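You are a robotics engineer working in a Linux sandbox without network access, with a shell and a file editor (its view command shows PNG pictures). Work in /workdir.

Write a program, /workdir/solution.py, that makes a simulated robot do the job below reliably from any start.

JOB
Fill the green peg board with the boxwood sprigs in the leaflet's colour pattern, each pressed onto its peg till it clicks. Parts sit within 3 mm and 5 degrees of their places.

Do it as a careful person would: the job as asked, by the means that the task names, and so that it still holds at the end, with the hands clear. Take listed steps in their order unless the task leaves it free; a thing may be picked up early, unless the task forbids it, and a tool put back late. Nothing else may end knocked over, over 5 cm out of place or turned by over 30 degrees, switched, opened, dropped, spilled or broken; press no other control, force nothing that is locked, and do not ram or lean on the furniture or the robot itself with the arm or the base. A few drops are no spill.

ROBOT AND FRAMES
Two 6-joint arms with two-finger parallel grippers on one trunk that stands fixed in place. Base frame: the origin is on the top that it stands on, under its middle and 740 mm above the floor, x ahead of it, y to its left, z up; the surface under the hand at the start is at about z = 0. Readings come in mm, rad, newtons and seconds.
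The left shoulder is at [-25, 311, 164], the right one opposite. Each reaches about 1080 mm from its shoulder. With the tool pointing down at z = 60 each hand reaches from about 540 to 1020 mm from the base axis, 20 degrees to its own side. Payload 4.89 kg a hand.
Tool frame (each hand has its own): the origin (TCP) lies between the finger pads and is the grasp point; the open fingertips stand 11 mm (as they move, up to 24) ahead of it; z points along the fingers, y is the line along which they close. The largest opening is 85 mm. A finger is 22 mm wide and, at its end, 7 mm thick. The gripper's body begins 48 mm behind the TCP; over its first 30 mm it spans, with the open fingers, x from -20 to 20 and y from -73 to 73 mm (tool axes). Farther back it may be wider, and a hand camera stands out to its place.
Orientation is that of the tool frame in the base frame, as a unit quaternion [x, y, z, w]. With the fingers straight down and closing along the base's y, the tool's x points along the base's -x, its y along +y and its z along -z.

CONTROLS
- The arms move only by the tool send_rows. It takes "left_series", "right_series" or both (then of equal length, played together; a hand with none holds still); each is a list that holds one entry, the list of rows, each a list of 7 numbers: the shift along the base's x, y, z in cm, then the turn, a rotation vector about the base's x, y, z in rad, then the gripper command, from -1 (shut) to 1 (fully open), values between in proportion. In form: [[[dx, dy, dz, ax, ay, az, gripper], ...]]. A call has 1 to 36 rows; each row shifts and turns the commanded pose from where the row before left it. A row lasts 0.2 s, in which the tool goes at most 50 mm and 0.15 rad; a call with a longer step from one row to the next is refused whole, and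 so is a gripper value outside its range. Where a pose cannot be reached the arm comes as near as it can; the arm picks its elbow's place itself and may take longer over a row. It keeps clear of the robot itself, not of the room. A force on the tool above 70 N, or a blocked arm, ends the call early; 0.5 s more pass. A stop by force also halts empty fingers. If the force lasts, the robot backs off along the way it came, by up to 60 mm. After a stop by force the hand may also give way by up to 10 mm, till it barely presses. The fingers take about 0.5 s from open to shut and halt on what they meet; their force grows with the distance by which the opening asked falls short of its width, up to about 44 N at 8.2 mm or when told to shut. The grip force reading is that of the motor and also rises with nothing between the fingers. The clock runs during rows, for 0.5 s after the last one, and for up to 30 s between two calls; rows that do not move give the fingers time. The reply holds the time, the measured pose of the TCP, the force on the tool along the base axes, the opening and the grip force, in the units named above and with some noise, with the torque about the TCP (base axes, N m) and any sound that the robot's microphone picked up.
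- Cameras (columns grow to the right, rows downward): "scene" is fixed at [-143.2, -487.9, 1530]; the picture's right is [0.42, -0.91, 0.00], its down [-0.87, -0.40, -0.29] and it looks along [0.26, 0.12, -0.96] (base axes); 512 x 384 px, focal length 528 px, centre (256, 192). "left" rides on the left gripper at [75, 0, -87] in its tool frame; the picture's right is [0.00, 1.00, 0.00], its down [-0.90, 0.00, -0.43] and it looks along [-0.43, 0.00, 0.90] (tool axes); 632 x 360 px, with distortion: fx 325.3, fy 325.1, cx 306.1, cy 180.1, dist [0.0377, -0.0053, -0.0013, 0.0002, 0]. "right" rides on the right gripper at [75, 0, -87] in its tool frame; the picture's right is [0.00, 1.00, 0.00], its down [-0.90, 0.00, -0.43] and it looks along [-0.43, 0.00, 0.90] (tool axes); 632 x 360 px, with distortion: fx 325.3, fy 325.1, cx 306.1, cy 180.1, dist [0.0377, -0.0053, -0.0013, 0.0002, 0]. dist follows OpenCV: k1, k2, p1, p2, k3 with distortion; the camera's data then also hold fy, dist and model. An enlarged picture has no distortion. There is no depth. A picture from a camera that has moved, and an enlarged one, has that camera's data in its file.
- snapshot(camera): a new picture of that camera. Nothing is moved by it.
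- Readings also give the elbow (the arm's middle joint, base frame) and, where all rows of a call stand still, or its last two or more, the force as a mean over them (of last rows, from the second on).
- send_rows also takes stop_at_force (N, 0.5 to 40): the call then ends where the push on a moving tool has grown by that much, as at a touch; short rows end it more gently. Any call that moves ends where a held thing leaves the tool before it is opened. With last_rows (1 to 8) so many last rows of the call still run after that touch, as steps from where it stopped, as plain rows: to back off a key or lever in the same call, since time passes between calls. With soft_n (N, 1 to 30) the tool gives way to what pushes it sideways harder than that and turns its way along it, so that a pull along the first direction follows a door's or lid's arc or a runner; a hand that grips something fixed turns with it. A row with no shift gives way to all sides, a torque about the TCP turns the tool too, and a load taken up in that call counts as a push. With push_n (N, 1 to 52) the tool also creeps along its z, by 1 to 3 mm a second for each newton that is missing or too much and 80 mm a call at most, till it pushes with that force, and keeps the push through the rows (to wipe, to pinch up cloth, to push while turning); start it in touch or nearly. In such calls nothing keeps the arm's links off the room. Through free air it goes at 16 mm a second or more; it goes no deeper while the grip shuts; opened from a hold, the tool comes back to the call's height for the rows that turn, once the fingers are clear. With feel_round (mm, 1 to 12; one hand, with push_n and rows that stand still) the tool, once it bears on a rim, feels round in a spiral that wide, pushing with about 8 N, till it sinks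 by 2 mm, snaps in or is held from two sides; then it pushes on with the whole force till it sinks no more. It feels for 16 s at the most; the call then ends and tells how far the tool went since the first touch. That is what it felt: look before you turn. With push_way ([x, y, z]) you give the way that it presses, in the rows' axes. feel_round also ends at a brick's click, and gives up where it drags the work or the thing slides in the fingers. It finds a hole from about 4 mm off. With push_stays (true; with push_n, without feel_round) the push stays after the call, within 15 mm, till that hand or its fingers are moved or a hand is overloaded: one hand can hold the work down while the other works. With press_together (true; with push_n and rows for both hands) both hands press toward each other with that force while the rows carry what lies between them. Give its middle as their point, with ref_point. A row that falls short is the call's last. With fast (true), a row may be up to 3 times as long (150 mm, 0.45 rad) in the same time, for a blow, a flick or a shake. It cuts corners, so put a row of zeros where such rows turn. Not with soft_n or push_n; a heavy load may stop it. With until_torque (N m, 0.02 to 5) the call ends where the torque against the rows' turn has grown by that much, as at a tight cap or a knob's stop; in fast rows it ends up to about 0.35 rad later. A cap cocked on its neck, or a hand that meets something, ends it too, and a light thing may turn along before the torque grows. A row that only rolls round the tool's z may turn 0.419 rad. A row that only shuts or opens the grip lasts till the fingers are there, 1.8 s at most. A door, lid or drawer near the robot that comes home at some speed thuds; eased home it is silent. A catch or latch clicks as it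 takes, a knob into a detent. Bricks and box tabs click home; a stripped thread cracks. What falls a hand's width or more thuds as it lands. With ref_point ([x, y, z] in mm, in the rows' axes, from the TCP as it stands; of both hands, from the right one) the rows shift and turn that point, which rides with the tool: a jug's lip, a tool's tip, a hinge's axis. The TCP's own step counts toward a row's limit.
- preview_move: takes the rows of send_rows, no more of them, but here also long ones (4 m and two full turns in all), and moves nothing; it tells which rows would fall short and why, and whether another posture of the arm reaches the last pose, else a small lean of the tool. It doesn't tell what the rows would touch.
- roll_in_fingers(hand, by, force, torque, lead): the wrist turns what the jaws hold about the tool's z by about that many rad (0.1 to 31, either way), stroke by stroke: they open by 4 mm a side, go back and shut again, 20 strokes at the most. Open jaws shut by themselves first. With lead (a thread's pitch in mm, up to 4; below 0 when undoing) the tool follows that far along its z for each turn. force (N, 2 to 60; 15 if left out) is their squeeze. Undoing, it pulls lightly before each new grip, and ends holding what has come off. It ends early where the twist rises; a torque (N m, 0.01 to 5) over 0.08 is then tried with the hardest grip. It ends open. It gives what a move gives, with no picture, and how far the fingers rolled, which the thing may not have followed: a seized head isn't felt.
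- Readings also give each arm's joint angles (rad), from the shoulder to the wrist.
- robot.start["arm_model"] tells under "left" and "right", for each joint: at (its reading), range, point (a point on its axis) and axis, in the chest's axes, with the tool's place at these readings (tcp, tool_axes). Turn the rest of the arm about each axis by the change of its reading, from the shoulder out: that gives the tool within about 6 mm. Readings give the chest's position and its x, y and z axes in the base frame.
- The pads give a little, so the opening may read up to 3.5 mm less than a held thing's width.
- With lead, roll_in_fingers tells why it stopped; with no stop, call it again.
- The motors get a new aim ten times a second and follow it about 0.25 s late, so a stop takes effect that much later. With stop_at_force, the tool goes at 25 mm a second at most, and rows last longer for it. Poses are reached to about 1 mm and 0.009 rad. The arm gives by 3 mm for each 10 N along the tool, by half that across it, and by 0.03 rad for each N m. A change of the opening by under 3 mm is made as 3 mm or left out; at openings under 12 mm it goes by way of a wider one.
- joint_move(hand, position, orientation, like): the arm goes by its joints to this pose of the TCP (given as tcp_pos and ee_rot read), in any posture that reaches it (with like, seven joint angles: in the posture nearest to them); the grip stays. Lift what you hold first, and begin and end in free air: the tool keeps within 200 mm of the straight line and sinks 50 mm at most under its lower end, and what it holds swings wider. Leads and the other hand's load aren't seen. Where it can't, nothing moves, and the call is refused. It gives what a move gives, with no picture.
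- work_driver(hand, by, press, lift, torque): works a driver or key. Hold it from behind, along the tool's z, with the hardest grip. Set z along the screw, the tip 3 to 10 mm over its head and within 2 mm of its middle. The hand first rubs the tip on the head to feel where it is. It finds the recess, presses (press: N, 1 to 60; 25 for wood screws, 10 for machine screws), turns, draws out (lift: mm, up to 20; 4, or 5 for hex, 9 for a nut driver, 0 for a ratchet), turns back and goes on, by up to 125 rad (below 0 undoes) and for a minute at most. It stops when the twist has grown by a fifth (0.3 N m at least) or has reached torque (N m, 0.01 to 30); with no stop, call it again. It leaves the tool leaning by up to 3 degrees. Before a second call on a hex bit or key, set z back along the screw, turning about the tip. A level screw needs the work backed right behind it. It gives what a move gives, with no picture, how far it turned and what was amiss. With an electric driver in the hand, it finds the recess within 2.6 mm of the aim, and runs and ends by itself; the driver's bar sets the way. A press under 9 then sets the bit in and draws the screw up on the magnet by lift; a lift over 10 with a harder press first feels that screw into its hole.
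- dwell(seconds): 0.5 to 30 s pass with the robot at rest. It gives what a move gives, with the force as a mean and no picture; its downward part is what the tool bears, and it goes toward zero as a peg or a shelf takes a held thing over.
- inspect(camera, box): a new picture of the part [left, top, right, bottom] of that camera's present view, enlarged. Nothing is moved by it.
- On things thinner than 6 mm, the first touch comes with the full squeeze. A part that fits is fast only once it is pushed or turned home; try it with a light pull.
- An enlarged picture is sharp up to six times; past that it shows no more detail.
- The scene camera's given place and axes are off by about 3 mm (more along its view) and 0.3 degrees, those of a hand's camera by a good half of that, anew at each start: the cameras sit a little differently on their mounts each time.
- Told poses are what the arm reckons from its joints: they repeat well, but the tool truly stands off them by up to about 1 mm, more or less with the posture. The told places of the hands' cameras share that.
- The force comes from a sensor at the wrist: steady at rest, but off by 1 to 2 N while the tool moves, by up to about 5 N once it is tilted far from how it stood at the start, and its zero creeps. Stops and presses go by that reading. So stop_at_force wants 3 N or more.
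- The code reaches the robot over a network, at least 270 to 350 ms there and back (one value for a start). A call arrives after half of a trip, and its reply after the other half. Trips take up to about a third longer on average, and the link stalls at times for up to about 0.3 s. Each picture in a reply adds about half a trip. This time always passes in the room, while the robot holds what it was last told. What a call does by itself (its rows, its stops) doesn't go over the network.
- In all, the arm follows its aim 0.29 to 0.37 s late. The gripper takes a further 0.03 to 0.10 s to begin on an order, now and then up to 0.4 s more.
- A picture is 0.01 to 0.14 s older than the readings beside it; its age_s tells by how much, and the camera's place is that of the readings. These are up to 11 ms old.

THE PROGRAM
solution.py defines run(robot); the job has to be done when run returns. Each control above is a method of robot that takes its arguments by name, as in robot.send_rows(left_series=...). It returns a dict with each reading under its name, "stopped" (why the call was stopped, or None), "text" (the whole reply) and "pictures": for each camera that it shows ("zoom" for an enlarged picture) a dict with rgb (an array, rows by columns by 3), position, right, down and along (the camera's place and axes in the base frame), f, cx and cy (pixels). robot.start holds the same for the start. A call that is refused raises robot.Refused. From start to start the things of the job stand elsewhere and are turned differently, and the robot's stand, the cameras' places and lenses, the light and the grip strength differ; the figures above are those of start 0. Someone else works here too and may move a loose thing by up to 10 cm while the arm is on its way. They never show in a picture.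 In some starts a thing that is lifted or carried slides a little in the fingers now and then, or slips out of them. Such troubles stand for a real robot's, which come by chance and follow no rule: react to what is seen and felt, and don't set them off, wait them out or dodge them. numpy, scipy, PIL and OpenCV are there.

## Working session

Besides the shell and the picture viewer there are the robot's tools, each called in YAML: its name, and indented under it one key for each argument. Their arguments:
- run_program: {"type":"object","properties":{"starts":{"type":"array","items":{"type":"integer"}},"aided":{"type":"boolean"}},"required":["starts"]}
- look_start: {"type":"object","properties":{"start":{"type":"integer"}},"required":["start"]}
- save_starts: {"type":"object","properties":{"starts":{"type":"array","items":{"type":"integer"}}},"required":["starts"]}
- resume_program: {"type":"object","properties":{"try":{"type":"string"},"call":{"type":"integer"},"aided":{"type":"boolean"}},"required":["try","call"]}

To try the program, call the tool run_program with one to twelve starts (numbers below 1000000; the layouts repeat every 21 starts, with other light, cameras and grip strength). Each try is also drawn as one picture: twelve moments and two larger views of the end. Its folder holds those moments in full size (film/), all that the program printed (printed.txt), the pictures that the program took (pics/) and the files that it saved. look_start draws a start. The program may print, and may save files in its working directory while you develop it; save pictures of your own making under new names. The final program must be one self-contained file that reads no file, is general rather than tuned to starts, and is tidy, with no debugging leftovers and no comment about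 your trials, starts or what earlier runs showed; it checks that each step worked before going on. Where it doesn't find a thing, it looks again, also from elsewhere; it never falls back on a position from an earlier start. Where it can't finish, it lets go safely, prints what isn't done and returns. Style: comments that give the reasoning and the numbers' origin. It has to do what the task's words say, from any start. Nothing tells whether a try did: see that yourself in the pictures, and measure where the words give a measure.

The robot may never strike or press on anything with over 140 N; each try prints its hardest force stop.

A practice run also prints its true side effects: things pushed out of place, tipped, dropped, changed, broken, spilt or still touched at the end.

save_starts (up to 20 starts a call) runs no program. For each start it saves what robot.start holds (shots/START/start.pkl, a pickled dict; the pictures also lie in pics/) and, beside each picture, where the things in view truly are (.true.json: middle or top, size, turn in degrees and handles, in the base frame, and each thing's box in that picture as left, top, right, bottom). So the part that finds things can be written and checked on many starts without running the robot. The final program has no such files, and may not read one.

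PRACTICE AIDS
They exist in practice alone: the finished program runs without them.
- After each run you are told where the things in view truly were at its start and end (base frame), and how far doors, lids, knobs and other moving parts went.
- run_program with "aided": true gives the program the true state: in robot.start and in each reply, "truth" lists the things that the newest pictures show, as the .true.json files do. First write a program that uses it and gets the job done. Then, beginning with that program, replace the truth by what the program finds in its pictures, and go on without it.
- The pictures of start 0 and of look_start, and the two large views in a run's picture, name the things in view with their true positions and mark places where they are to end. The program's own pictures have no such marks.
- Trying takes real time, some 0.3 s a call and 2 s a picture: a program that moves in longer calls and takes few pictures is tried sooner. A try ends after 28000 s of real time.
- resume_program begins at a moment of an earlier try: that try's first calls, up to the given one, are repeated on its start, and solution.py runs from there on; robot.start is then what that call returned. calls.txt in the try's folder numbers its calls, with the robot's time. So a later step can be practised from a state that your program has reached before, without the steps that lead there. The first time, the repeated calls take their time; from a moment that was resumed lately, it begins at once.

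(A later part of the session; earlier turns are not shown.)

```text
TRUTH [{'name': 'boxwood sprig', 'centre': [447.0, -633.0, 23.0], 'size': [50.0, 50.0, 46.0], 'yaw': -68.0, 'tilt': 0, 'foot_top_z': [0.0, 46.0]}, {'name': 'boxwood sprig', 'centre': [662.0, -758.0, 23.0], 'size': [50.0, 50.0, 46.0], 'yaw': 71.0, 'tilt': 0, 'foot_top_z': [0.0, 46.0]}, {'name': 'boxwood sprig', 'centre': [468.0, 56.0, 23.0], 'size': [50.0, 50.0, 46.0], 'yaw': -57.0, 'tilt': 0, 'foot_top_z': [0.0, 46.0]}, {'name': 'boxwood sprig', 'centre': [344.0, -630.0, 23.0], 'size': [50.0, 50.0, 46.0], 'yaw': 23.0, 'tilt': 0, 'foot_top_z': [0.0, 46.0]}, {'name': 'boxwood sprig', 'centre': [264.0, -710.0, 23.0], 'size': [50.0, 50.0, 46.0], 'yaw': -118.0, 'tilt': 0, 'foot_top_z': [0.0, 46.0]}, {'name': 'boxwood sprig', 'centre': [374.0, -3.0, 23.0], 'size': [50.0, 50.0, 46.0], 'yaw': 172.0, 'tilt': 0, 'foot_top_z': [0.0, 46.0]}, {'name': 'boxwood sprig', 'centre': [600.0, -602.0, 23.0], 'size': [50.0, 50.0, 46.0], 'yaw': 107.0, 'tilt': 0, 'foot_top_z': [0.0, 46.0]}, {'name': 'boxwood sprig', 'centre': [279.0, -795.0, 23.0], 'size': [50.0, 50.0, 46.0], 'yaw': 146.0, 'tilt': 0, 'foot_top_z': [0.0, 46.0]}, {'name': 'boxwood sprig', 'centre': [432.0, -715.0, 23.0], 'size': [50.0, 50.0, 46.0], 'yaw': 76.0, 'tilt': 0, 'foot_top_z': [0.0, 46.0]}, {'name': 'boxwood sprig', 'centre': [344.0, -710.0, 23.0], 'size': [50.0, 50.0, 46.0], 'yaw': 144.0, 'tilt': 0, 'foot_top_z': [0.0, 46.0]}, {'name': 'boxwood sprig', 'centre': [390.0, -262.0, 23.0], 'size': [50.0, 50.0, 46.0], 'yaw': 11.0, 'tilt': 0, 'foot_top_z': [0.0, 46.0]}, {'name': 'boxwood sprig', 'centre': [439.0, -790.0, 23.0], 'size': [50.0, 50.0, 46.0], 'yaw': 88.0, 'tilt': 0, 'foot_top_z': [0.0, 46.0]}, {'name': 'boxwood sprig', 'centre': [236.0, -630.0, 23.0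], 'size': [50.0, 50.0, 46.0], 'yaw': 157.0, 'tilt': 0, 'foot_top_z': [0.0, 46.0]}, {'name': 'boxwood sprig', 'centre': [349.0, -104.0, 23.0], 'size': [50.0, 50.0, 46.0], 'yaw': -169.0, 'tilt': 0, 'foot_top_z': [0.0, 46.0]}, {'name': 'boxwood sprig', 'centre': [278.0, -234.0, 23.0], 'size': [50.0, 50.0, 46.0], 'yaw': -89.0, 'tilt': 0, 'foot_top_z': [0.0, 46.0]}, {'name': 'boxwood sprig', 'centre': [545.0, -33.0, 23.0], 'size': [50.0, 50.0, 46.0], 'yaw': -85.0, 'tilt': 0, 'foot_top_z': [0.0, 46.0]}]
None

start 3: the program ran to its end; ended at 32 s after 17 calls; force stops 0; side effects: none; picture: runs/008_start3/film.png
truly, at the start (base frame, mm): boxwood sprig middle [601.0, -653.0, 23.0], turned -84.0 degrees; boxwood sprig middle [45.0, -735.0, 23.0], turned -58.0 degrees; boxwood sprig middle [159.0, 37.0, 23.0], turned 123.0 degrees; boxwood sprig middle [344.0, -630.0, 23.0], turned 23.0 degrees; boxwood sprig middle [173.0, -652.0, 23.0], turned 8.0 degrees; boxwood sprig middle [521.0, -58.0, 23.0], turned -160.0 degrees; boxwood sprig middle [451.0, -627.0, 23.0], turned -56.0 degrees; boxwood sprig middle [424.0, -710.0, 23.0], turned -52.0 degrees; boxwood sprig middle [258.0, -803.0, 23.0], turned -47.0 degrees; boxwood sprig middle [514.0, -714.0, 23.0], turned 60.0 degrees; boxwood sprig middle [344.0, -710.0, 23.0], turned 144.0 degrees; boxwood sprig middle [359.0, -798.0, 23.0], turned 167.0 degrees; boxwood sprig middle [141.0, -203.0, 23.0], turned -77.0 degrees; boxwood sprig middle [571.0, -801.0, 23.0], turned 116.0 degrees; boxwood sprig middle [249.0, -652.0, 23.0], turned -72.0 degrees; boxwood sprig middle [233.0, -176.0, 23.0], turned 70.0 degrees
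truly, at the end (base frame, mm): boxwood sprig middle [601.0, -653.0, 23.0], turned -84.0 degrees; boxwood sprig middle [45.0, -735.0, 23.0], turned -58.0 degrees; boxwood sprig middle [159.0, 37.0, 23.0], turned 123.0 degrees; boxwood sprig middle [344.0, -630.0, 23.0], turned 23.0 degrees; boxwood sprig middle [173.0, -652.0, 23.0], turned 8.0 degrees; boxwood sprig middle [521.0, -58.0, 23.0], turned -160.0 degrees; boxwood sprig middle [451.0, -627.0, 23.0], turned -56.0 degrees; boxwood sprig middle [424.0, -710.0, 23.0], turned -52.0 degrees; boxwood sprig middle [258.0, -803.0, 23.0], turned -47.0 degrees; boxwood sprig middle [514.0, -714.0, 23.0], turned 60.0 degrees; boxwood sprig middle [344.0, -710.0, 23.0], turned 144.0 degrees; boxwood sprig middle [359.0, -798.0, 23.0], turned 167.0 degrees; boxwood sprig middle [571.0, -801.0, 23.0], turned 116.0 degrees; boxwood sprig middle [249.0, -652.0, 23.0], turned -72.0 degrees; boxwood sprig middle [233.0, -176.0, 23.0], turned 70.0 degrees; boxwood sprig middle [402.0, -219.0, 23.0], turned -21.0 degrees
e': [233.0, -176.0, 23.0], 'size': [50.0, 50.0, 46.0], 'yaw': 70.0, 'tilt': 0, 'foot_top_z': [0.0, 46.0]}]
[336.84, -443.97, 170.0, 0.0, 0.1] 30.9 [336.4, -444.2, 169.2] [0.001, 0.999, 0.001, -0.05] [-0.08, -0.19, -0.26] [0.01, 0.01, 0.0] 85.3 0.1 None []
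TRUTH [{'name': 'boxwood sprig', 'centre': [601.0, -653.0, 23.0], 'size': [50.0, 50.0, 46.0], 'yaw': -84.0, 'tilt': 0, 'foot_top_z': [0.0, 46.0]}, {'name': 'boxwood sprig', 'centre': [45.0, -735.0, 23.0], 'size': [50.0, 50.0, 46.0], 'yaw': -58.0, 'tilt': 0, 'foot_top_z': [0.0, 46.0]}, {'name': 'boxwood sprig', 'centre': [159.0, 37.0, 23.0], 'size': [50.0, 50.0, 46.0], 'yaw': 123.0, 'tilt': 0, 'foot_top_z': [0.0, 46.0]}, {'name': 'boxwood sprig', 'centre': [344.0, -630.0, 23.0], 'size': [50.0, 50.0, 46.0], 'yaw': 23.0, 'tilt': 0, 'foot_top_z': [0.0, 46.0]}, {'name': 'boxwood sprig', 'centre': [173.0, -652.0, 23.0], 'size': [50.0, 50.0, 46.0], 'yaw': 8.0, 'tilt': 0, 'foot_top_z': [0.0, 46.0]}, {'name': 'boxwood sprig', 'centre': [521.0, -58.0, 23.0], 'size': [50.0, 50.0, 46.0], 'yaw': -160.0, 'tilt': 0, 'foot_top_z': [0.0, 46.0]}, {'name': 'boxwood sprig', 'centre': [451.0, -627.0, 23.0], 'size': [50.0, 50.0, 46.0], 'yaw': -56.0, 'tilt': 0, 'foot_top_z': [0.0, 46.0]}, {'name': 'boxwood sprig', 'centre': [424.0, -710.0, 23.0], 'size': [50.0, 50.0, 46.0], 'yaw': -52.0, 'tilt': 0, 'foot_top_z': [0.0, 46.0]}, {'name': 'boxwood sprig', 'centre': [258.0, -803.0, 23.0], 'size': [50.0, 50.0, 46.0], 'yaw': -47.0, 'tilt': 0, 'foot_top_z': [0.0, 46.0]}, {'name': 'boxwood sprig', 'centre': [514.0, -714.0, 23.0], 'size': [50.0, 50.0, 46.0], 'yaw': 60.0, 'tilt': 0, 'foot_top_z': [0.0, 46.0]}, {'name': 'boxwood sprig', 'centre': [344.0, -710.0, 23.0], 'size': [50.0, 50.0, 46.0], 'yaw': 144.0, 'tilt': 0, 'foot_top_z': [0.0, 46.0]}, {'name': 'boxwood sprig', 'centre': [359.0, -798.0, 23.0], 'size': [50.0, 50.0, 46.0], 'yaw': 167.0, 'tilt': 0, 'foot_top_z': [0.0, 46.0]}, {'name': 'boxwood sprig', 'centre': [141.0, -203.0, 23.0], 'size': [50.0, 50.0, 46.0], 'yaw': -77.0, 'tilt': 0, 'foot_top_z':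 [0.0, 46.0]}, {'name': 'boxwood sprig', 'centre': [571.0, -801.0, 23.0], 'size': [50.0, 50.0, 46.0], 'yaw': 116.0, 'tilt': 0, 'foot_top_z': [0.0, 46.0]}, {'name': 'boxwood sprig', 'centre': [249.0, -652.0, 23.0], 'size': [50.0, 50.0, 46.0], 'yaw': -72.0, 'tilt': 0, 'foot_top_z': [0.0, 46.0]}, {'name': 'boxwood sprig', 'centre': [233.0, -176.0, 23.0], 'size': [50.0, 50.0, 46.0], 'yaw': 70.0, 'tilt': 0, 'foot_top_z': [0.0, 46.0]}]
None

start 4: the program ran to its end; ended at 33 s after 17 calls; force stops 0; side effects: none; picture: runs/008_start4/film.png
truly, at the start (base frame, mm): boxwood sprig middle [521.0, -627.0, 23.0], turned 64.0 degrees; boxwood sprig middle [487.0, -807.0, 23.0], turned 157.0 degrees; boxwood sprig middle [343.0, 17.0, 23.0], turned -134.0 degrees; boxwood sprig middle [619.0, -748.0, 23.0], turned -136.0 degrees; boxwood sprig middle [302.0, -655.0, 23.0], turned 105.0 degrees; boxwood sprig middle [435.0, -626.0, 23.0], turned -60.0 degrees; boxwood sprig middle [424.0, -710.0, 23.0], turned -52.0 degrees; boxwood sprig middle [352.0, -824.0, 23.0], turned -26.0 degrees; boxwood sprig middle [509.0, -722.0, 23.0], turned 59.0 degrees; boxwood sprig middle [38.0, -678.0, 23.0], turned 146.0 degrees; boxwood sprig middle [254.0, -769.0, 23.0], turned -126.0 degrees; boxwood sprig middle [432.0, -209.0, 23.0], turned -66.0 degrees; boxwood sprig middle [577.0, -842.0, 23.0], turned 43.0 degrees; boxwood sprig middle [137.0, -601.0, 23.0], turned 109.0 degrees; boxwood sprig middle [502.0, -99.0, 23.0], turned -46.0 degrees; boxwood sprig middle [497.0, 125.0, 23.0], turned 99.0 degrees
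truly, at the end (base frame, mm): boxwood sprig middle [521.0, -627.0, 23.0], turned 64.0 degrees; boxwood sprig middle [487.0, -807.0, 23.0], turned 157.0 degrees; boxwood sprig middle [619.0, -748.0, 23.0], turned -136.0 degrees; boxwood sprig middle [302.0, -655.0, 23.0], turned 105.0 degrees; boxwood sprig middle [249.0, -226.0, 23.0], turned -24.0 degrees; boxwood sprig middle [435.0, -626.0, 23.0], turned -60.0 degrees; boxwood sprig middle [424.0, -710.0, 23.0], turned -52.0 degrees; boxwood sprig middle [352.0, -824.0, 23.0], turned -26.0 degrees; boxwood sprig middle [509.0, -722.0, 23.0], turned 59.0 degrees; boxwood sprig middle [38.0, -678.0, 23.0], turned 146.0 degrees; boxwood sprig middle [254.0, -769.0, 23.0], turned -126.0 degrees; boxwood sprig middle [432.0, -209.0, 23.0], turned -66.0 degrees; boxwood sprig middle [577.0, -842.0, 23.0], turned 43.0 degrees; boxwood sprig middle [137.0, -601.0, 23.0], turned 109.0 degrees; boxwood sprig middle [502.0, -99.0, 23.0], turned -46.0 degrees; boxwood sprig middle [497.0, 125.0, 23.0], turned 99.0 degrees
: [497.0, 125.0, 23.0], 'size': [50.0, 50.0, 46.0], 'yaw': 99.0, 'tilt': 0, 'foot_top_z': [0.0, 46.0]}]
[402.06, -515.94, 170.0, 0.0, 0.1] 32.0 [401.5, -516.1, 171.1] [0.002, 0.999, 0.001, -0.048] [1.21, -0.05, 0.66] [0.02, 0.21, -0.01] 85.2 0.0 None []
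TRUTH [{'name': 'boxwood sprig', 'centre': [521.0, -627.0, 23.0], 'size': [50.0, 50.0, 46.0], 'yaw': 64.0, 'tilt': 0, 'foot_top_z': [0.0, 46.0]}, {'name': 'boxwood sprig', 'centre': [487.0, -807.0, 23.0], 'size': [50.0, 50.0, 46.0], 'yaw': 157.0, 'tilt': 0, 'foot_top_z': [0.0, 46.0]}, {'name': 'boxwood sprig', 'centre': [343.0, 17.0, 23.0], 'size': [50.0, 50.0, 46.0], 'yaw': -134.0, 'tilt': 0, 'foot_top_z': [0.0, 46.0]}, {'name': 'boxwood sprig', 'centre': [619.0, -748.0, 23.0], 'size': [50.0, 50.0, 46.0], 'yaw': -136.0, 'tilt': 0, 'foot_top_z': [0.0, 46.0]}, {'name': 'boxwood sprig', 'centre': [302.0, -655.0, 23.0], 'size': [50.0, 50.0, 46.0], 'yaw': 105.0, 'tilt': 0, 'foot_top_z': [0.0, 46.0]}, {'name': 'boxwood sprig', 'centre': [435.0, -626.0, 23.0], 'size': [50.0, 50.0, 46.0], 'yaw': -60.0, 'tilt': 0, 'foot_top_z': [0.0, 46.0]}, {'name': 'boxwood sprig', 'centre': [424.0, -710.0, 23.0], 'size': [50.0, 50.0, 46.0], 'yaw': -52.0, 'tilt': 0, 'foot_top_z': [0.0, 46.0]}, {'name': 'boxwood sprig', 'centre': [352.0, -824.0, 23.0], 'size': [50.0, 50.0, 46.0], 'yaw': -26.0, 'tilt': 0, 'foot_top_z': [0.0, 46.0]}, {'name': 'boxwood sprig', 'centre': [509.0, -722.0, 23.0], 'size': [50.0, 50.0, 46.0], 'yaw': 59.0, 'tilt': 0, 'foot_top_z': [0.0, 46.0]}, {'name': 'boxwood sprig', 'centre': [38.0, -678.0, 23.0], 'size': [50.0, 50.0, 46.0], 'yaw': 146.0, 'tilt': 0, 'foot_top_z': [0.0, 46.0]}, {'name': 'boxwood sprig', 'centre': [254.0, -769.0, 23.0], 'size': [50.0, 50.0, 46.0], 'yaw': -126.0, 'tilt': 0, 'foot_top_z': [0.0, 46.0]}, {'name': 'boxwood sprig', 'centre': [432.0, -209.0, 23.0], 'size': [50.0, 50.0, 46.0], 'yaw': -66.0, 'tilt': 0, 'foot_top_z': [0.0, 46.0]}, {'name': 'boxwood sprig', 'centre': [577.0, -842.0, 23.0], 'size': [50.0, 50.0, 46.0], 'yaw': 43.0, 'tilt': 0, 'foot_top_z':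 [0.0, 46.0]}, {'name': 'boxwood sprig', 'centre': [137.0, -601.0, 23.0], 'size': [50.0, 50.0, 46.0], 'yaw': 109.0, 'tilt': 0, 'foot_top_z': [0.0, 46.0]}, {'name': 'boxwood sprig', 'centre': [502.0, -99.0, 23.0], 'size': [50.0, 50.0, 46.0], 'yaw': -46.0, 'tilt': 0, 'foot_top_z': [0.0, 46.0]}, {'name': 'boxwood sprig', 'centre': [497.0, 125.0, 23.0], 'size': [50.0, 50.0, 46.0], 'yaw': 99.0, 'tilt': 0, 'foot_top_z': [0.0, 46.0]}]
None

start 5: the program ran to its end; ended at 32 s after 17 calls; force stops 0; side effects: none; picture: runs/008_start5/film.png
truly, at the start (base frame, mm): boxwood sprig middle [467.0, -572.0, 23.0], turned -174.0 degrees; boxwood sprig middle [434.0, -663.0, 23.0], turned -167.0 degrees; boxwood sprig middle [80.0, -306.0, 23.0], turned -87.0 degrees; boxwood sprig middle [350.0, -580.0, 23.0], turned 0.0 degrees; boxwood sprig middle [246.0, -688.0, 23.0], turned -23.0 degrees; boxwood sprig middle [383.0, -181.0, 23.0], turned -70.0 degrees; boxwood sprig middle [333.0, -671.0, 23.0], turned 74.0 degrees; boxwood sprig middle [290.0, -789.0, 23.0], turned 11.0 degrees; boxwood sprig middle [553.0, -627.0, 23.0], turned 134.0 degrees; boxwood sprig middle [566.0, -780.0, 23.0], turned -2.0 degrees; boxwood sprig middle [143.0, -669.0, 23.0], turned -155.0 degrees; boxwood sprig middle [93.0, -781.0, 23.0], turned 101.0 degrees; boxwood sprig middle [284.0, -51.0, 23.0], turned -26.0 degrees; boxwood sprig middle [387.0, -809.0, 23.0], turned -4.0 degrees; boxwood sprig middle [221.0, -596.0, 23.0], turned -178.0 degrees; boxwood sprig middle [186.0, -29.0, 23.0], turned -70.0 degrees
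truly, at the end (base frame, mm): boxwood sprig middle [434.0, -663.0, 23.0], turned -167.0 degrees; boxwood sprig middle [350.0, -580.0, 23.0], turned 0.0 degrees; boxwood sprig middle [246.0, -688.0, 23.0], turned -23.0 degrees; boxwood sprig middle [383.0, -181.0, 23.0], turned -70.0 degrees; boxwood sprig middle [333.0, -671.0, 23.0], turned 74.0 degrees; boxwood sprig middle [143.0, -669.0, 23.0], turned -155.0 degrees; boxwood sprig middle [284.0, -51.0, 23.0], turned -26.0 degrees; boxwood sprig middle [221.0, -596.0, 23.0], turned -178.0 degrees; boxwood sprig middle [186.0, -29.0, 23.0], turned -70.0 degrees; boxwood sprig middle [190.0, -134.0, 23.0], turned 115.0 degrees; boxwood sprig middle [292.0, 38.0, 23.0], turned 23.0 degrees; peg board middle [274.0, -395.0, 14.0], turned -90.0 degrees; boxwood leaflet middle [559.0, -310.0, 133.0], turned -90.0 degrees; coupling ring middle [349.0, 335.0, 9.0], turned 90.0 degrees; bottle holder middle [294.0, 565.0, 20.0], turned -90.0 degrees; coupling ring middle [274.0, 335.0, 9.0], turned 90.0 degrees
 50.0, 46.0], 'yaw': -70.0, 'tilt': 0, 'foot_top_z': [0.0, 46.0]}]
[283.24, -396.51, 170.0, 0.0, 0.1] 31.4 [282.9, -396.3, 169.7] [-0.001, 0.999, -0.001, -0.05] [0.12, 0.07, -0.37] [-0.07, 0.02, 0.02] 85.2 0.1 None [('head pan, tilt', [-0.576, 1.108])]
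TRUTH [{'name': 'boxwood sprig', 'centre': [467.0, -572.0, 23.0], 'size': [50.0, 50.0, 46.0], 'yaw': -174.0, 'tilt': 0, 'foot_top_z': [0.0, 46.0]}, {'name': 'boxwood sprig', 'centre': [434.0, -663.0, 23.0], 'size': [50.0, 50.0, 46.0], 'yaw': -167.0, 'tilt': 0, 'foot_top_z': [0.0, 46.0]}, {'name': 'boxwood sprig', 'centre': [80.0, -306.0, 23.0], 'size': [50.0, 50.0, 46.0], 'yaw': -87.0, 'tilt': 0, 'foot_top_z': [0.0, 46.0]}, {'name': 'boxwood sprig', 'centre': [350.0, -580.0, 23.0], 'size': [50.0, 50.0, 46.0], 'yaw': 0.0, 'tilt': 0, 'foot_top_z': [0.0, 46.0]}, {'name': 'boxwood sprig', 'centre': [246.0, -688.0, 23.0], 'size': [50.0, 50.0, 46.0], 'yaw': -23.0, 'tilt': 0, 'foot_top_z': [0.0, 46.0]}, {'name': 'boxwood sprig', 'centre': [383.0, -181.0, 23.0], 'size': [50.0, 50.0, 46.0], 'yaw': -70.0, 'tilt': 0, 'foot_top_z': [0.0, 46.0]}, {'name': 'boxwood sprig', 'centre': [333.0, -671.0, 23.0], 'size': [50.0, 50.0, 46.0], 'yaw': 74.0, 'tilt': 0, 'foot_top_z': [0.0, 46.0]}, {'name': 'boxwood sprig', 'centre': [290.0, -789.0, 23.0], 'size': [50.0, 50.0, 46.0], 'yaw': 11.0, 'tilt': 0, 'foot_top_z': [0.0, 46.0]}, {'name': 'boxwood sprig', 'centre': [553.0, -627.0, 23.0], 'size': [50.0, 50.0, 46.0], 'yaw': 134.0, 'tilt': 0, 'foot_top_z': [0.0, 46.0]}, {'name': 'boxwood sprig', 'centre': [143.0, -669.0, 23.0], 'size': [50.0, 50.0, 46.0], 'yaw': -155.0, 'tilt': 0, 'foot_top_z': [0.0, 46.0]}, {'name': 'boxwood sprig', 'centre': [93.0, -781.0, 23.0], 'size': [50.0, 50.0, 46.0], 'yaw': 101.0, 'tilt': 0, 'foot_top_z': [0.0, 46.0]}, {'name': 'boxwood sprig', 'centre': [284.0, -51.0, 23.0], 'size': [50.0, 50.0, 46.0], 'yaw': -26.0, 'tilt': 0, 'foot_top_z': [0.0, 46.0]}, {'name': 'boxwood sprig', 'centre': [387.0, -809.0, 23.0], 'size': [50.0, 50.0, 46.0], 'yaw': -4.0, 'tilt': 0, 'foot_top_z':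 [0.0, 46.0]}, {'name': 'boxwood sprig', 'centre': [221.0, -596.0, 23.0], 'size': [50.0, 50.0, 46.0], 'yaw': -178.0, 'tilt': 0, 'foot_top_z': [0.0, 46.0]}, {'name': 'boxwood sprig', 'centre': [186.0, -29.0, 23.0], 'size': [50.0, 50.0, 46.0], 'yaw': -70.0, 'tilt': 0, 'foot_top_z': [0.0, 46.0]}, {'name': 'boxwood sprig', 'centre': [190.0, -134.0, 23.0], 'size': [50.0, 50.0, 46.0], 'yaw': 115.0, 'tilt': 0, 'foot_top_z': [0.0, 46.0]}]
None

start 6: the program ran to its end; ended at 33 s after 17 calls; force stops 0; side effects: none; picture: runs/008_start6/film.png
truly, at the start (base frame, mm): boxwood sprig middle [469.0, -628.0, 23.0], turned 43.0 degrees; boxwood sprig middle [429.0, -789.0, 23.0], turned 161.0 degrees; boxwood sprig middle [452.0, -239.0, 23.0], turned -124.0 degrees; boxwood sprig middle [344.0, -630.0, 23.0], turned 23.0 degrees; boxwood sprig middle [257.0, -710.0, 23.0], turned -110.0 degrees; boxwood sprig middle [363.0, -262.0, 23.0], turned 118.0 degrees; boxwood sprig middle [591.0, -720.0, 23.0], turned -31.0 degrees; boxwood sprig middle [47.0, -758.0, 23.0], turned 117.0 degrees; boxwood sprig middle [613.0, -803.0, 23.0], turned 91.0 degrees; boxwood sprig middle [377.0, -714.0, 23.0], turned 173.0 degrees; boxwood sprig middle [255.0, -821.0, 23.0], turned -43.0 degrees; boxwood sprig middle [127.0, -15.0, 23.0], turned -135.0 degrees; boxwood sprig middle [633.0, -636.0, 23.0], turned -87.0 degrees; boxwood sprig middle [237.0, -619.0, 23.0], turned 155.0 degrees; boxwood sprig middle [356.0, -95.0, 23.0], turned 16.0 degrees; boxwood sprig middle [281.0, -30.0, 23.0], turned -173.0 degrees
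truly, at the end (base frame, mm): boxwood sprig middle [469.0, -628.0, 23.0], turned 43.0 degrees; boxwood sprig middle [429.0, -789.0, 23.0], turned 161.0 degrees; boxwood sprig middle [452.0, -239.0, 23.0], turned -124.0 degrees; boxwood sprig middle [344.0, -630.0, 23.0], turned 23.0 degrees; boxwood sprig middle [257.0, -710.0, 23.0], turned -110.0 degrees; boxwood sprig middle [363.0, -262.0, 23.0], turned 118.0 degrees; boxwood sprig middle [481.0, -708.0, 23.0], turned -79.0 degrees; boxwood sprig middle [47.0, -758.0, 23.0], turned 117.0 degrees; boxwood sprig middle [377.0, -714.0, 23.0], turned 173.0 degrees; boxwood sprig middle [255.0, -821.0, 23.0], turned -43.0 degrees; boxwood sprig middle [127.0, -15.0, 23.0], turned -135.0 degrees; boxwood sprig middle [633.0, -636.0, 23.0], turned -87.0 degrees; boxwood sprig middle [237.0, -619.0, 23.0], turned 155.0 degrees; boxwood sprig middle [356.0, -95.0, 23.0], turned 16.0 degrees; boxwood sprig middle [281.0, -30.0, 23.0], turned -173.0 degrees; boxwood sprig middle [330.0, -181.0, 23.0], turned -19.0 degrees
[330.0, -181.0, 23.0], 'size': [50.0, 50.0, 46.0], 'yaw': -19.0, 'tilt': 0, 'foot_top_z': [0.0, 46.0]}]
[391.0, -519.97, 170.0, 0.0, 0.1] 32.1 [390.4, -519.8, 170.8] [0.003, 0.999, 0.0, -0.049] [-0.7, -0.7, -0.32] [0.03, -0.08, -0.01] 85.1 0.1 None []
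TRUTH [{'name': 'boxwood sprig', 'centre': [469.0, -628.0, 23.0], 'size': [50.0, 50.0, 46.0], 'yaw': 43.0, 'tilt': 0, 'foot_top_z': [0.0, 46.0]}, {'name': 'boxwood sprig', 'centre': [429.0, -789.0, 23.0], 'size': [50.0, 50.0, 46.0], 'yaw': 161.0, 'tilt': 0, 'foot_top_z': [0.0, 46.0]}, {'name': 'boxwood sprig', 'centre': [452.0, -239.0, 23.0], 'size': [50.0, 50.0, 46.0], 'yaw': -124.0, 'tilt': 0, 'foot_top_z': [0.0, 46.0]}, {'name': 'boxwood sprig', 'centre': [344.0, -630.0, 23.0], 'size': [50.0, 50.0, 46.0], 'yaw': 23.0, 'tilt': 0, 'foot_top_z': [0.0, 46.0]}, {'name': 'boxwood sprig', 'centre': [257.0, -710.0, 23.0], 'size': [50.0, 50.0, 46.0], 'yaw': -110.0, 'tilt': 0, 'foot_top_z': [0.0, 46.0]}, {'name': 'boxwood sprig', 'centre': [363.0, -262.0, 23.0], 'size': [50.0, 50.0, 46.0], 'yaw': 118.0, 'tilt': 0, 'foot_top_z': [0.0, 46.0]}, {'name': 'boxwood sprig', 'centre': [591.0, -720.0, 23.0], 'size': [50.0, 50.0, 46.0], 'yaw': -31.0, 'tilt': 0, 'foot_top_z': [0.0, 46.0]}, {'name': 'boxwood sprig', 'centre': [481.0, -708.0, 23.0], 'size': [50.0, 50.0, 46.0], 'yaw': -79.0, 'tilt': 0, 'foot_top_z': [0.0, 46.0]}, {'name': 'boxwood sprig', 'centre': [47.0, -758.0, 23.0], 'size': [50.0, 50.0, 46.0], 'yaw': 117.0, 'tilt': 0, 'foot_top_z': [0.0, 46.0]}, {'name': 'boxwood sprig', 'centre': [613.0, -803.0, 23.0], 'size': [50.0, 50.0, 46.0], 'yaw': 91.0, 'tilt': 0, 'foot_top_z': [0.0, 46.0]}, {'name': 'boxwood sprig', 'centre': [377.0, -714.0, 23.0], 'size': [50.0, 50.0, 46.0], 'yaw': 173.0, 'tilt': 0, 'foot_top_z': [0.0, 46.0]}, {'name': 'boxwood sprig', 'centre': [255.0, -821.0, 23.0], 'size': [50.0, 50.0, 46.0], 'yaw': -43.0, 'tilt': 0, 'foot_top_z': [0.0, 46.0]}, {'name': 'boxwood sprig', 'centre': [127.0, -15.0, 23.0], 'size': [50.0, 50.0, 46.0], 'yaw': -135.0, 'tilt': 0, 'foot_top_z':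 [0.0, 46.0]}, {'name': 'boxwood sprig', 'centre': [633.0, -636.0, 23.0], 'size': [50.0, 50.0, 46.0], 'yaw': -87.0, 'tilt': 0, 'foot_top_z': [0.0, 46.0]}, {'name': 'boxwood sprig', 'centre': [237.0, -619.0, 23.0], 'size': [50.0, 50.0, 46.0], 'yaw': 155.0, 'tilt': 0, 'foot_top_z': [0.0, 46.0]}, {'name': 'boxwood sprig', 'centre': [356.0, -95.0, 23.0], 'size': [50.0, 50.0, 46.0], 'yaw': 16.0, 'tilt': 0, 'foot_top_z': [0.0, 46.0]}]
None

start 7: the program ran to its end; ended at 32 s after 17 calls; force stops 0; side effects: none; picture: runs/008_start7/film.png
truly, at the start (base frame, mm): boxwood sprig middle [504.0, -430.0, 23.0], turned -177.0 degrees; boxwood sprig middle [425.0, -591.0, 23.0], turned 162.0 degrees; boxwood sprig middle [122.0, 202.0, 23.0], turned -126.0 degrees; boxwood sprig middle [344.0, -430.0, 23.0], turned 23.0 degrees; boxwood sprig middle [434.0, -424.0, 23.0], turned -4.0 degrees; boxwood sprig middle [310.0, -15.0, 23.0], turned -152.0 degrees; boxwood sprig middle [456.0, -510.0, 23.0], turned -167.0 degrees; boxwood sprig middle [638.0, -440.0, 23.0], turned -5.0 degrees; boxwood sprig middle [344.0, -593.0, 23.0], turned -30.0 degrees; boxwood sprig middle [658.0, -548.0, 23.0], turned -35.0 degrees; boxwood sprig middle [590.0, 127.0, 23.0], turned 138.0 degrees; boxwood sprig middle [561.0, -563.0, 23.0], turned 129.0 degrees; boxwood sprig middle [153.0, 20.0, 23.0], turned 20.0 degrees; boxwood sprig middle [421.0, 57.0, 23.0], turned 12.0 degrees; boxwood sprig middle [405.0, -57.0, 23.0], turned 171.0 degrees; boxwood leaflet middle [599.0, -170.0, 133.0], turned -90.0 degrees
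truly, at the end (base frame, mm): boxwood sprig middle [425.0, -591.0, 23.0], turned 162.0 degrees; boxwood sprig middle [122.0, 202.0, 23.0], turned -126.0 degrees; boxwood sprig middle [344.0, -430.0, 23.0], turned 23.0 degrees; boxwood sprig middle [434.0, -424.0, 23.0], turned -4.0 degrees; boxwood sprig middle [310.0, -15.0, 23.0], turned -152.0 degrees; boxwood sprig middle [456.0, -510.0, 23.0], turned -167.0 degrees; boxwood sprig middle [344.0, -593.0, 23.0], turned -30.0 degrees; boxwood sprig middle [244.0, -550.0, 23.0], turned 132.0 degrees; boxwood sprig middle [590.0, 127.0, 23.0], turned 138.0 degrees; boxwood sprig middle [224.0, -442.0, 23.0], turned 160.0 degrees; boxwood sprig middle [153.0, 20.0, 23.0], turned 20.0 degrees; boxwood sprig middle [421.0, 57.0, 23.0], turned 12.0 degrees; boxwood sprig middle [405.0, -57.0, 23.0], turned 171.0 degrees; peg board middle [324.0, -245.0, 14.0], turned -90.0 degrees; boxwood leaflet middle [599.0, -170.0, 133.0], turned -90.0 degrees; coupling ring middle [399.0, 485.0, 9.0], turned 90.0 degrees
[420.0, 193.0, 265.0], 'yaw': -90.0, 'tilt': 0, 'foot_top_z': [0.0, 265.0]}]
[327.39, -252.92, 170.0, 0.0, 0.1] 31.1 [326.5, -253.1, 170.3] [0.001, 0.999, 0.0, -0.051] [0.5, -0.41, -0.14] [0.06, 0.06, 0.03] 85.2 0.0 None [('head pan, tilt', [-0.394, 1.079])]
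TRUTH [{'name': 'boxwood sprig', 'centre': [504.0, -430.0, 23.0], 'size': [50.0, 50.0, 46.0], 'yaw': -177.0, 'tilt': 0, 'foot_top_z': [0.0, 46.0]}, {'name': 'boxwood sprig', 'centre': [425.0, -591.0, 23.0], 'size': [50.0, 50.0, 46.0], 'yaw': 162.0, 'tilt': 0, 'foot_top_z': [0.0, 46.0]}, {'name': 'boxwood sprig', 'centre': [122.0, 202.0, 23.0], 'size': [50.0, 50.0, 46.0], 'yaw': -126.0, 'tilt': 0, 'foot_top_z': [0.0, 46.0]}, {'name': 'boxwood sprig', 'centre': [344.0, -430.0, 23.0], 'size': [50.0, 50.0, 46.0], 'yaw': 23.0, 'tilt': 0, 'foot_top_z': [0.0, 46.0]}, {'name': 'boxwood sprig', 'centre': [434.0, -424.0, 23.0], 'size': [50.0, 50.0, 46.0], 'yaw': -4.0, 'tilt': 0, 'foot_top_z': [0.0, 46.0]}, {'name': 'boxwood sprig', 'centre': [310.0, -15.0, 23.0], 'size': [50.0, 50.0, 46.0], 'yaw': -152.0, 'tilt': 0, 'foot_top_z': [0.0, 46.0]}, {'name': 'boxwood sprig', 'centre': [456.0, -510.0, 23.0], 'size': [50.0, 50.0, 46.0], 'yaw': -167.0, 'tilt': 0, 'foot_top_z': [0.0, 46.0]}, {'name': 'boxwood sprig', 'centre': [638.0, -440.0, 23.0], 'size': [50.0, 50.0, 46.0], 'yaw': -5.0, 'tilt': 0, 'foot_top_z': [0.0, 46.0]}, {'name': 'boxwood sprig', 'centre': [658.0, -548.0, 23.0], 'size': [50.0, 50.0, 46.0], 'yaw': -35.0, 'tilt': 0, 'foot_top_z': [0.0, 46.0]}, {'name': 'boxwood sprig', 'centre': [590.0, 127.0, 23.0], 'size': [50.0, 50.0, 46.0], 'yaw': 138.0, 'tilt': 0, 'foot_top_z': [0.0, 46.0]}, {'name': 'boxwood sprig', 'centre': [561.0, -563.0, 23.0], 'size': [50.0, 50.0, 46.0], 'yaw': 129.0, 'tilt': 0, 'foot_top_z': [0.0, 46.0]}, {'name': 'boxwood sprig', 'centre': [224.0, -442.0, 23.0], 'size': [50.0, 50.0, 46.0], 'yaw': 160.0, 'tilt': 0, 'foot_top_z': [0.0, 46.0]}, {'name': 'boxwood sprig', 'centre': [153.0, 20.0, 23.0], 'size': [50.0, 50.0, 46.0], 'yaw': 20.0, 'tilt': 0, 'foot_top_z':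 [0.0, 46.0]}, {'name': 'boxwood sprig', 'centre': [421.0, 57.0, 23.0], 'size': [50.0, 50.0, 46.0], 'yaw': 12.0, 'tilt': 0, 'foot_top_z': [0.0, 46.0]}, {'name': 'boxwood sprig', 'centre': [405.0, -57.0, 23.0], 'size': [50.0, 50.0, 46.0], 'yaw': 171.0, 'tilt': 0, 'foot_top_z': [0.0, 46.0]}, {'name': 'peg board', 'centre': [324.0, -245.0, 14.0], 'size': [250.0, 250.0, 27.0], 'yaw': -90.0, 'tilt': 0, 'foot_top_z': [0.0, 27.0]}]
None

start 8: the program crashed; ended at 24 s after 13 calls; force stops 0; side effects: none; picture: runs/008_start8/film.png
truly, at the start (base frame, mm): boxwood sprig middle [562.0, -588.0, 23.0], turned 137.0 degrees; boxwood sprig middle [435.0, -780.0, 23.0], turned -63.0 degrees; boxwood sprig middle [380.0, -63.0, 23.0], turned 23.0 degrees; boxwood sprig middle [339.0, -629.0, 23.0], turned 24.0 degrees; boxwood sprig middle [171.0, -687.0, 23.0], turned -90.0 degrees; boxwood sprig middle [352.0, -220.0, 23.0], turned -152.0 degrees; boxwood sprig middle [426.0, -635.0, 23.0], turned -41.0 degrees; boxwood sprig middle [175.0, -609.0, 23.0], turned -1.0 degrees; boxwood sprig middle [267.0, -761.0, 23.0], turned -9.0 degrees; boxwood sprig middle [560.0, -685.0, 23.0], turned 54.0 degrees; boxwood sprig middle [346.0, -720.0, 23.0], turned 152.0 degrees; boxwood sprig middle [259.0, -842.0, 23.0], turned 124.0 degrees; boxwood sprig middle [229.0, -255.0, 23.0], turned -27.0 degrees; boxwood sprig middle [543.0, -835.0, 23.0], turned -3.0 degrees; boxwood sprig middle [60.0, -754.0, 23.0], turned -166.0 degrees; boxwood sprig middle [452.0, -237.0, 23.0], turned -79.0 degrees
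truly, at the end (base frame, mm): boxwood sprig middle [562.0, -588.0, 23.0], turned 137.0 degrees; boxwood sprig middle [380.0, -63.0, 23.0], turned 23.0 degrees; boxwood sprig middle [352.0, -220.0, 23.0], turned -152.0 degrees; boxwood sprig middle [426.0, -635.0, 23.0], turned -41.0 degrees; boxwood sprig middle [175.0, -609.0, 23.0], turned -1.0 degrees; boxwood sprig middle [560.0, -685.0, 23.0], turned 54.0 degrees; boxwood sprig middle [229.0, -255.0, 23.0], turned -27.0 degrees; boxwood sprig middle [60.0, -754.0, 23.0], turned -166.0 degrees; boxwood sprig middle [452.0, -237.0, 23.0], turned -79.0 degrees; boxwood sprig middle [176.0, -172.0, 23.0], turned -63.0 degrees; boxwood sprig middle [272.0, -117.0, 23.0], turned -53.0 degrees
.0, 50.0, 46.0], 'yaw': 24.0, 'tilt': 0, 'foot_top_z': [0.0, 46.0]}, {'name': 'boxwood sprig', 'centre': [171.0, -687.0, 23.0], 'size': [50.0, 50.0, 46.0], 'yaw': -90.0, 'tilt': 0, 'foot_top_z': [0.0, 46.0]}, {'name': 'boxwood sprig', 'centre': [352.0, -220.0, 23.0], 'size': [50.0, 50.0, 46.0], 'yaw': -152.0, 'tilt': 0, 'foot_top_z': [0.0, 46.0]}, {'name': 'boxwood sprig', 'centre': [426.0, -635.0, 23.0], 'size': [50.0, 50.0, 46.0], 'yaw': -41.0, 'tilt': 0, 'foot_top_z': [0.0, 46.0]}, {'name': 'boxwood sprig', 'centre': [175.0, -609.0, 23.0], 'size': [50.0, 50.0, 46.0], 'yaw': -1.0, 'tilt': 0, 'foot_top_z': [0.0, 46.0]}, {'name': 'boxwood sprig', 'centre': [560.0, -685.0, 23.0], 'size': [50.0, 50.0, 46.0], 'yaw': 54.0, 'tilt': 0, 'foot_top_z': [0.0, 46.0]}, {'name': 'boxwood sprig', 'centre': [346.0, -720.0, 23.0], 'size': [50.0, 50.0, 46.0], 'yaw': 152.0, 'tilt': 0, 'foot_top_z': [0.0, 46.0]}, {'name': 'boxwood sprig', 'centre': [259.0, -842.0, 23.0], 'size': [50.0, 50.0, 46.0], 'yaw': 124.0, 'tilt': 0, 'foot_top_z': [0.0, 46.0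]}, {'name': 'boxwood sprig', 'centre': [229.0, -255.0, 23.0], 'size': [50.0, 50.0, 46.0], 'yaw': -27.0, 'tilt': 0, 'foot_top_z': [0.0, 46.0]}, {'name': 'boxwood sprig', 'centre': [543.0, -835.0, 23.0], 'size': [50.0, 50.0, 46.0], 'yaw': -3.0, 'tilt': 0, 'foot_top_z': [0.0, 46.0]}, {'name': 'boxwood sprig', 'centre': [60.0, -754.0, 23.0], 'size': [50.0, 50.0, 46.0], 'yaw': -166.0, 'tilt': 0, 'foot_top_z': [0.0, 46.0]}, {'name': 'boxwood sprig', 'centre': [452.0, -237.0, 23.0], 'size': [50.0, 50.0, 46.0], 'yaw': -79.0, 'tilt': 0, 'foot_top_z': [0.0, 46.0]}, {'name': 'boxwood sprig', 'centre': [176.0, -172.0, 23.0], 'size': [50.0, 50.0, 46.0], 'yaw': -63.0, 'tilt': 0, 'foot_top_z': [0.0, 46.0]}]
Traceback (most recent call last):
  File "solution.py", line 88, in run
    x.move([b[0]+60,b[1],330,0,-0.35],still=1)
    ~~~~~~^^^^^^^^^^^^^^^^^^^^^^^^^^^^^^^^^^^^
  File "solution.py", line 30, in move
    rows=s.rows(s.p[h],p,h,step)+[[0]*6+[s.g[h]]]*still
         ~~~~~~^^^^^^^^^^^^^^^^^
  File "solution.py", line 21, in rows
    n=int(max(L/step,np.linalg.norm(C[3:]-A[3:])/0.13,abs(C[1]-A[1])/0.13))+1
      ~~~^^^^^^^^^^^^^^^^^^^^^^^^^^^^^^^^^^^^^^^^^^^^^^^^^^^^^^^^^^^^^^^^^^
ValueError: cannot convert float NaN to integer

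start 9: the program ran to its end; ended at 33 s after 17 calls; force stops 0; side effects: none; picture: runs/008_start9/film.png
truly, at the start (base frame, mm): boxwood sprig middle [410.0, -633.0, 23.0], turned -150.0 degrees; boxwood sprig middle [667.0, -682.0, 23.0], turned 104.0 degrees; boxwood sprig middle [279.0, -97.0, 23.0], turned 152.0 degrees; boxwood sprig middle [259.0, -658.0, 23.0], turned -179.0 degrees; boxwood sprig middle [402.0, -817.0, 23.0], turned -163.0 degrees; boxwood sprig middle [385.0, 7.0, 23.0], turned -43.0 degrees; boxwood sprig middle [595.0, -693.0, 23.0], turned 175.0 degrees; boxwood sprig middle [111.0, -578.0, 23.0], turned -112.0 degrees; boxwood sprig middle [523.0, -704.0, 23.0], turned -172.0 degrees; boxwood sprig middle [164.0, -719.0, 23.0], turned -3.0 degrees; boxwood sprig middle [414.0, -718.0, 23.0], turned 156.0 degrees; boxwood sprig middle [308.0, -820.0, 23.0], turned 133.0 degrees; boxwood sprig middle [539.0, -816.0, 23.0], turned -159.0 degrees; boxwood sprig middle [58.0, -738.0, 23.0], turned 55.0 degrees; boxwood sprig middle [192.0, -266.0, 23.0], turned 30.0 degrees; boxwood sprig middle [297.0, -214.0, 23.0], turned 31.0 degrees
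truly, at the end (base frame, mm): boxwood sprig middle [410.0, -633.0, 23.0], turned -150.0 degrees; boxwood sprig middle [667.0, -682.0, 23.0], turned 104.0 degrees; boxwood sprig middle [279.0, -97.0, 23.0], turned 152.0 degrees; boxwood sprig middle [259.0, -658.0, 23.0], turned -179.0 degrees; boxwood sprig middle [402.0, -817.0, 23.0], turned -163.0 degrees; boxwood sprig middle [385.0, 7.0, 23.0], turned -43.0 degrees; boxwood sprig middle [595.0, -693.0, 23.0], turned 175.0 degrees; boxwood sprig middle [111.0, -578.0, 23.0], turned -112.0 degrees; boxwood sprig middle [523.0, -704.0, 23.0], turned -172.0 degrees; boxwood sprig middle [164.0, -719.0, 23.0], turned -3.0 degrees; boxwood sprig middle [414.0, -718.0, 23.0], turned 156.0 degrees; boxwood sprig middle [308.0, -820.0, 23.0], turned 133.0 degrees; boxwood sprig middle [539.0, -816.0, 23.0], turned -159.0 degrees; boxwood sprig middle [58.0, -738.0, 23.0], turned 55.0 degrees; boxwood sprig middle [192.0, -266.0, 23.0], turned 30.0 degrees; boxwood sprig middle [297.0, -214.0, 23.0], turned 31.0 degrees
[297.0, -214.0, 23.0], 'size': [50.0, 50.0, 46.0], 'yaw': 31.0, 'tilt': 0, 'foot_top_z': [0.0, 46.0]}]
[335.21, -443.59, 170.0, 0.0, 0.1] 32.1 [334.5, -444.0, 169.6] [0.0, 0.999, 0.0, -0.05] [-0.16, -0.44, -0.56] [0.05, -0.07, -0.01] 85.3 0.1 None []
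TRUTH [{'name': 'boxwood sprig', 'centre': [410.0, -633.0, 23.0], 'size': [50.0, 50.0, 46.0], 'yaw': -150.0, 'tilt': 0, 'foot_top_z': [0.0, 46.0]}, {'name': 'boxwood sprig', 'centre': [667.0, -682.0, 23.0], 'size': [50.0, 50.0, 46.0], 'yaw': 104.0, 'tilt': 0, 'foot_top_z': [0.0, 46.0]}, {'name': 'boxwood sprig', 'centre': [279.0, -97.0, 23.0], 'size': [50.0, 50.0, 46.0], 'yaw': 152.0, 'tilt': 0, 'foot_top_z': [0.0, 46.0]}, {'name': 'boxwood sprig', 'centre': [259.0, -658.0, 23.0], 'size': [50.0, 50.0, 46.0], 'yaw': -179.0, 'tilt': 0, 'foot_top_z': [0.0, 46.0]}, {'name': 'boxwood sprig', 'centre': [402.0, -817.0, 23.0], 'size': [50.0, 50.0, 46.0], 'yaw': -163.0, 'tilt': 0, 'foot_top_z': [0.0, 46.0]}, {'name': 'boxwood sprig', 'centre': [385.0, 7.0, 23.0], 'size': [50.0, 50.0, 46.0], 'yaw': -43.0, 'tilt': 0, 'foot_top_z': [0.0, 46.0]}, {'name': 'boxwood sprig', 'centre': [595.0, -693.0, 23.0], 'size': [50.0, 50.0, 46.0], 'yaw': 175.0, 'tilt': 0, 'foot_top_z': [0.0, 46.0]}, {'name': 'boxwood sprig', 'centre': [111.0, -578.0, 23.0], 'size': [50.0, 50.0, 46.0], 'yaw': -112.0, 'tilt': 0, 'foot_top_z': [0.0, 46.0]}, {'name': 'boxwood sprig', 'centre': [523.0, -704.0, 23.0], 'size': [50.0, 50.0, 46.0], 'yaw': -172.0, 'tilt': 0, 'foot_top_z': [0.0, 46.0]}, {'name': 'boxwood sprig', 'centre': [164.0, -719.0, 23.0], 'size': [50.0, 50.0, 46.0], 'yaw': -3.0, 'tilt': 0, 'foot_top_z': [0.0, 46.0]}, {'name': 'boxwood sprig', 'centre': [414.0, -718.0, 23.0], 'size': [50.0, 50.0, 46.0], 'yaw': 156.0, 'tilt': 0, 'foot_top_z': [0.0, 46.0]}, {'name': 'boxwood sprig', 'centre': [308.0, -820.0, 23.0], 'size': [50.0, 50.0, 46.0], 'yaw': 133.0, 'tilt': 0, 'foot_top_z': [0.0, 46.0]}, {'name': 'boxwood sprig', 'centre': [539.0, -816.0, 23.0], 'size': [50.0, 50.0, 46.0], 'yaw': -159.0, 'tilt': 0, 'foot_top_z':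 [0.0, 46.0]}, {'name': 'boxwood sprig', 'centre': [58.0, -738.0, 23.0], 'size': [50.0, 50.0, 46.0], 'yaw': 55.0, 'tilt': 0, 'foot_top_z': [0.0, 46.0]}, {'name': 'boxwood sprig', 'centre': [192.0, -266.0, 23.0], 'size': [50.0, 50.0, 46.0], 'yaw': 30.0, 'tilt': 0, 'foot_top_z': [0.0, 46.0]}, {'name': 'boxwood sprig', 'centre': [297.0, -214.0, 23.0], 'size': [50.0, 50.0, 46.0], 'yaw': 31.0, 'tilt': 0, 'foot_top_z': [0.0, 46.0]}]
None

start 10: the program ran to its end; ended at 32 s after 17 calls; force stops 0; side effects: none; picture: runs/008_start10/film.png
truly, at the start (base frame, mm): boxwood sprig middle [665.0, -674.0, 23.0], turned -101.0 degrees; boxwood sprig middle [454.0, -779.0, 23.0], turned -172.0 degrees; boxwood sprig middle [390.0, -111.0, 23.0], turned 78.0 degrees; boxwood sprig middle [50.0, -630.0, 23.0], turned -36.0 degrees; boxwood sprig middle [199.0, -722.0, 23.0], turned 11.0 degrees; boxwood sprig middle [251.0, 78.0, 23.0], turned -124.0 degrees; boxwood sprig middle [453.0, -694.0, 23.0], turned 143.0 degrees; boxwood sprig middle [360.0, -688.0, 23.0], turned -6.0 degrees; boxwood sprig middle [305.0, -799.0, 23.0], turned 163.0 degrees; boxwood sprig middle [574.0, -703.0, 23.0], turned -77.0 degrees; boxwood sprig middle [158.0, -640.0, 23.0], turned 1.0 degrees; boxwood sprig middle [340.0, -609.0, 23.0], turned 85.0 degrees; boxwood sprig middle [331.0, 44.0, 23.0], turned -89.0 degrees; boxwood sprig middle [526.0, -814.0, 23.0], turned 0.0 degrees; boxwood sprig middle [237.0, -638.0, 23.0], turned 97.0 degrees; boxwood sprig middle [354.0, -240.0, 23.0], turned -11.0 degrees
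truly, at the end (base frame, mm): boxwood sprig middle [665.0, -674.0, 23.0], turned -101.0 degrees; boxwood sprig middle [454.0, -779.0, 23.0], turned -172.0 degrees; boxwood sprig middle [390.0, -111.0, 23.0], turned 78.0 degrees; boxwood sprig middle [50.0, -630.0, 23.0], turned -36.0 degrees; boxwood sprig middle [199.0, -722.0, 23.0], turned 11.0 degrees; boxwood sprig middle [453.0, -694.0, 23.0], turned 143.0 degrees; boxwood sprig middle [360.0, -688.0, 23.0], turned -6.0 degrees; boxwood sprig middle [305.0, -799.0, 23.0], turned 163.0 degrees; boxwood sprig middle [574.0, -703.0, 23.0], turned -77.0 degrees; boxwood sprig middle [158.0, -640.0, 23.0], turned 1.0 degrees; boxwood sprig middle [340.0, -609.0, 23.0], turned 85.0 degrees; boxwood sprig middle [331.0, 44.0, 23.0], turned -89.0 degrees; boxwood sprig middle [526.0, -814.0, 23.0], turned 0.0 degrees; boxwood sprig middle [237.0, -638.0, 23.0], turned 97.0 degrees; boxwood sprig middle [354.0, -240.0, 23.0], turned -11.0 degrees; boxwood sprig middle [460.0, -264.0, 23.0], turned 41.0 degrees
: [354.0, -240.0, 23.0], 'size': [50.0, 50.0, 46.0], 'yaw': -11.0, 'tilt': 0, 'foot_top_z': [0.0, 46.0]}]
[385.14, -464.29, 170.0, 0.0, 0.1] 31.0 [384.8, -464.5, 169.7] [0.002, 0.999, -0.001, -0.053] [0.16, -0.26, -0.16] [0.02, -0.02, -0.01] 85.3 0.1 None []
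TRUTH [{'name': 'boxwood sprig', 'centre': [665.0, -674.0, 23.0], 'size': [50.0, 50.0, 46.0], 'yaw': -101.0, 'tilt': 0, 'foot_top_z': [0.0, 46.0]}, {'name': 'boxwood sprig', 'centre': [454.0, -779.0, 23.0], 'size': [50.0, 50.0, 46.0], 'yaw': -172.0, 'tilt': 0, 'foot_top_z': [0.0, 46.0]}, {'name': 'boxwood sprig', 'centre': [390.0, -111.0, 23.0], 'size': [50.0, 50.0, 46.0], 'yaw': 78.0, 'tilt': 0, 'foot_top_z': [0.0, 46.0]}, {'name': 'boxwood sprig', 'centre': [50.0, -630.0, 23.0], 'size': [50.0, 50.0, 46.0], 'yaw': -36.0, 'tilt': 0, 'foot_top_z': [0.0, 46.0]}, {'name': 'boxwood sprig', 'centre': [199.0, -722.0, 23.0], 'size': [50.0, 50.0, 46.0], 'yaw': 11.0, 'tilt': 0, 'foot_top_z': [0.0, 46.0]}, {'name': 'boxwood sprig', 'centre': [251.0, 78.0, 23.0], 'size': [50.0, 50.0, 46.0], 'yaw': -124.0, 'tilt': 0, 'foot_top_z': [0.0, 46.0]}, {'name': 'boxwood sprig', 'centre': [453.0, -694.0, 23.0], 'size': [50.0, 50.0, 46.0], 'yaw': 143.0, 'tilt': 0, 'foot_top_z': [0.0, 46.0]}, {'name': 'boxwood sprig', 'centre': [360.0, -688.0, 23.0], 'size': [50.0, 50.0, 46.0], 'yaw': -6.0, 'tilt': 0, 'foot_top_z': [0.0, 46.0]}, {'name': 'boxwood sprig', 'centre': [305.0, -799.0, 23.0], 'size': [50.0, 50.0, 46.0], 'yaw': 163.0, 'tilt': 0, 'foot_top_z': [0.0, 46.0]}, {'name': 'boxwood sprig', 'centre': [574.0, -703.0, 23.0], 'size': [50.0, 50.0, 46.0], 'yaw': -77.0, 'tilt': 0, 'foot_top_z': [0.0, 46.0]}, {'name': 'boxwood sprig', 'centre': [158.0, -640.0, 23.0], 'size': [50.0, 50.0, 46.0], 'yaw': 1.0, 'tilt': 0, 'foot_top_z': [0.0, 46.0]}, {'name': 'boxwood sprig', 'centre': [340.0, -609.0, 23.0], 'size': [50.0, 50.0, 46.0], 'yaw': 85.0, 'tilt': 0, 'foot_top_z': [0.0, 46.0]}, {'name': 'boxwood sprig', 'centre': [331.0, 44.0, 23.0], 'size': [50.0, 50.0, 46.0], 'yaw': -89.0, 'tilt': 0, 'foot_top_z':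 [0.0, 46.0]}, {'name': 'boxwood sprig', 'centre': [526.0, -814.0, 23.0], 'size': [50.0, 50.0, 46.0], 'yaw': 0.0, 'tilt': 0, 'foot_top_z': [0.0, 46.0]}, {'name': 'boxwood sprig', 'centre': [237.0, -638.0, 23.0], 'size': [50.0, 50.0, 46.0], 'yaw': 97.0, 'tilt': 0, 'foot_top_z': [0.0, 46.0]}, {'name': 'boxwood sprig', 'centre': [354.0, -240.0, 23.0], 'size': [50.0, 50.0, 46.0], 'yaw': -11.0, 'tilt': 0, 'foot_top_z': [0.0, 46.0]}]
None
```

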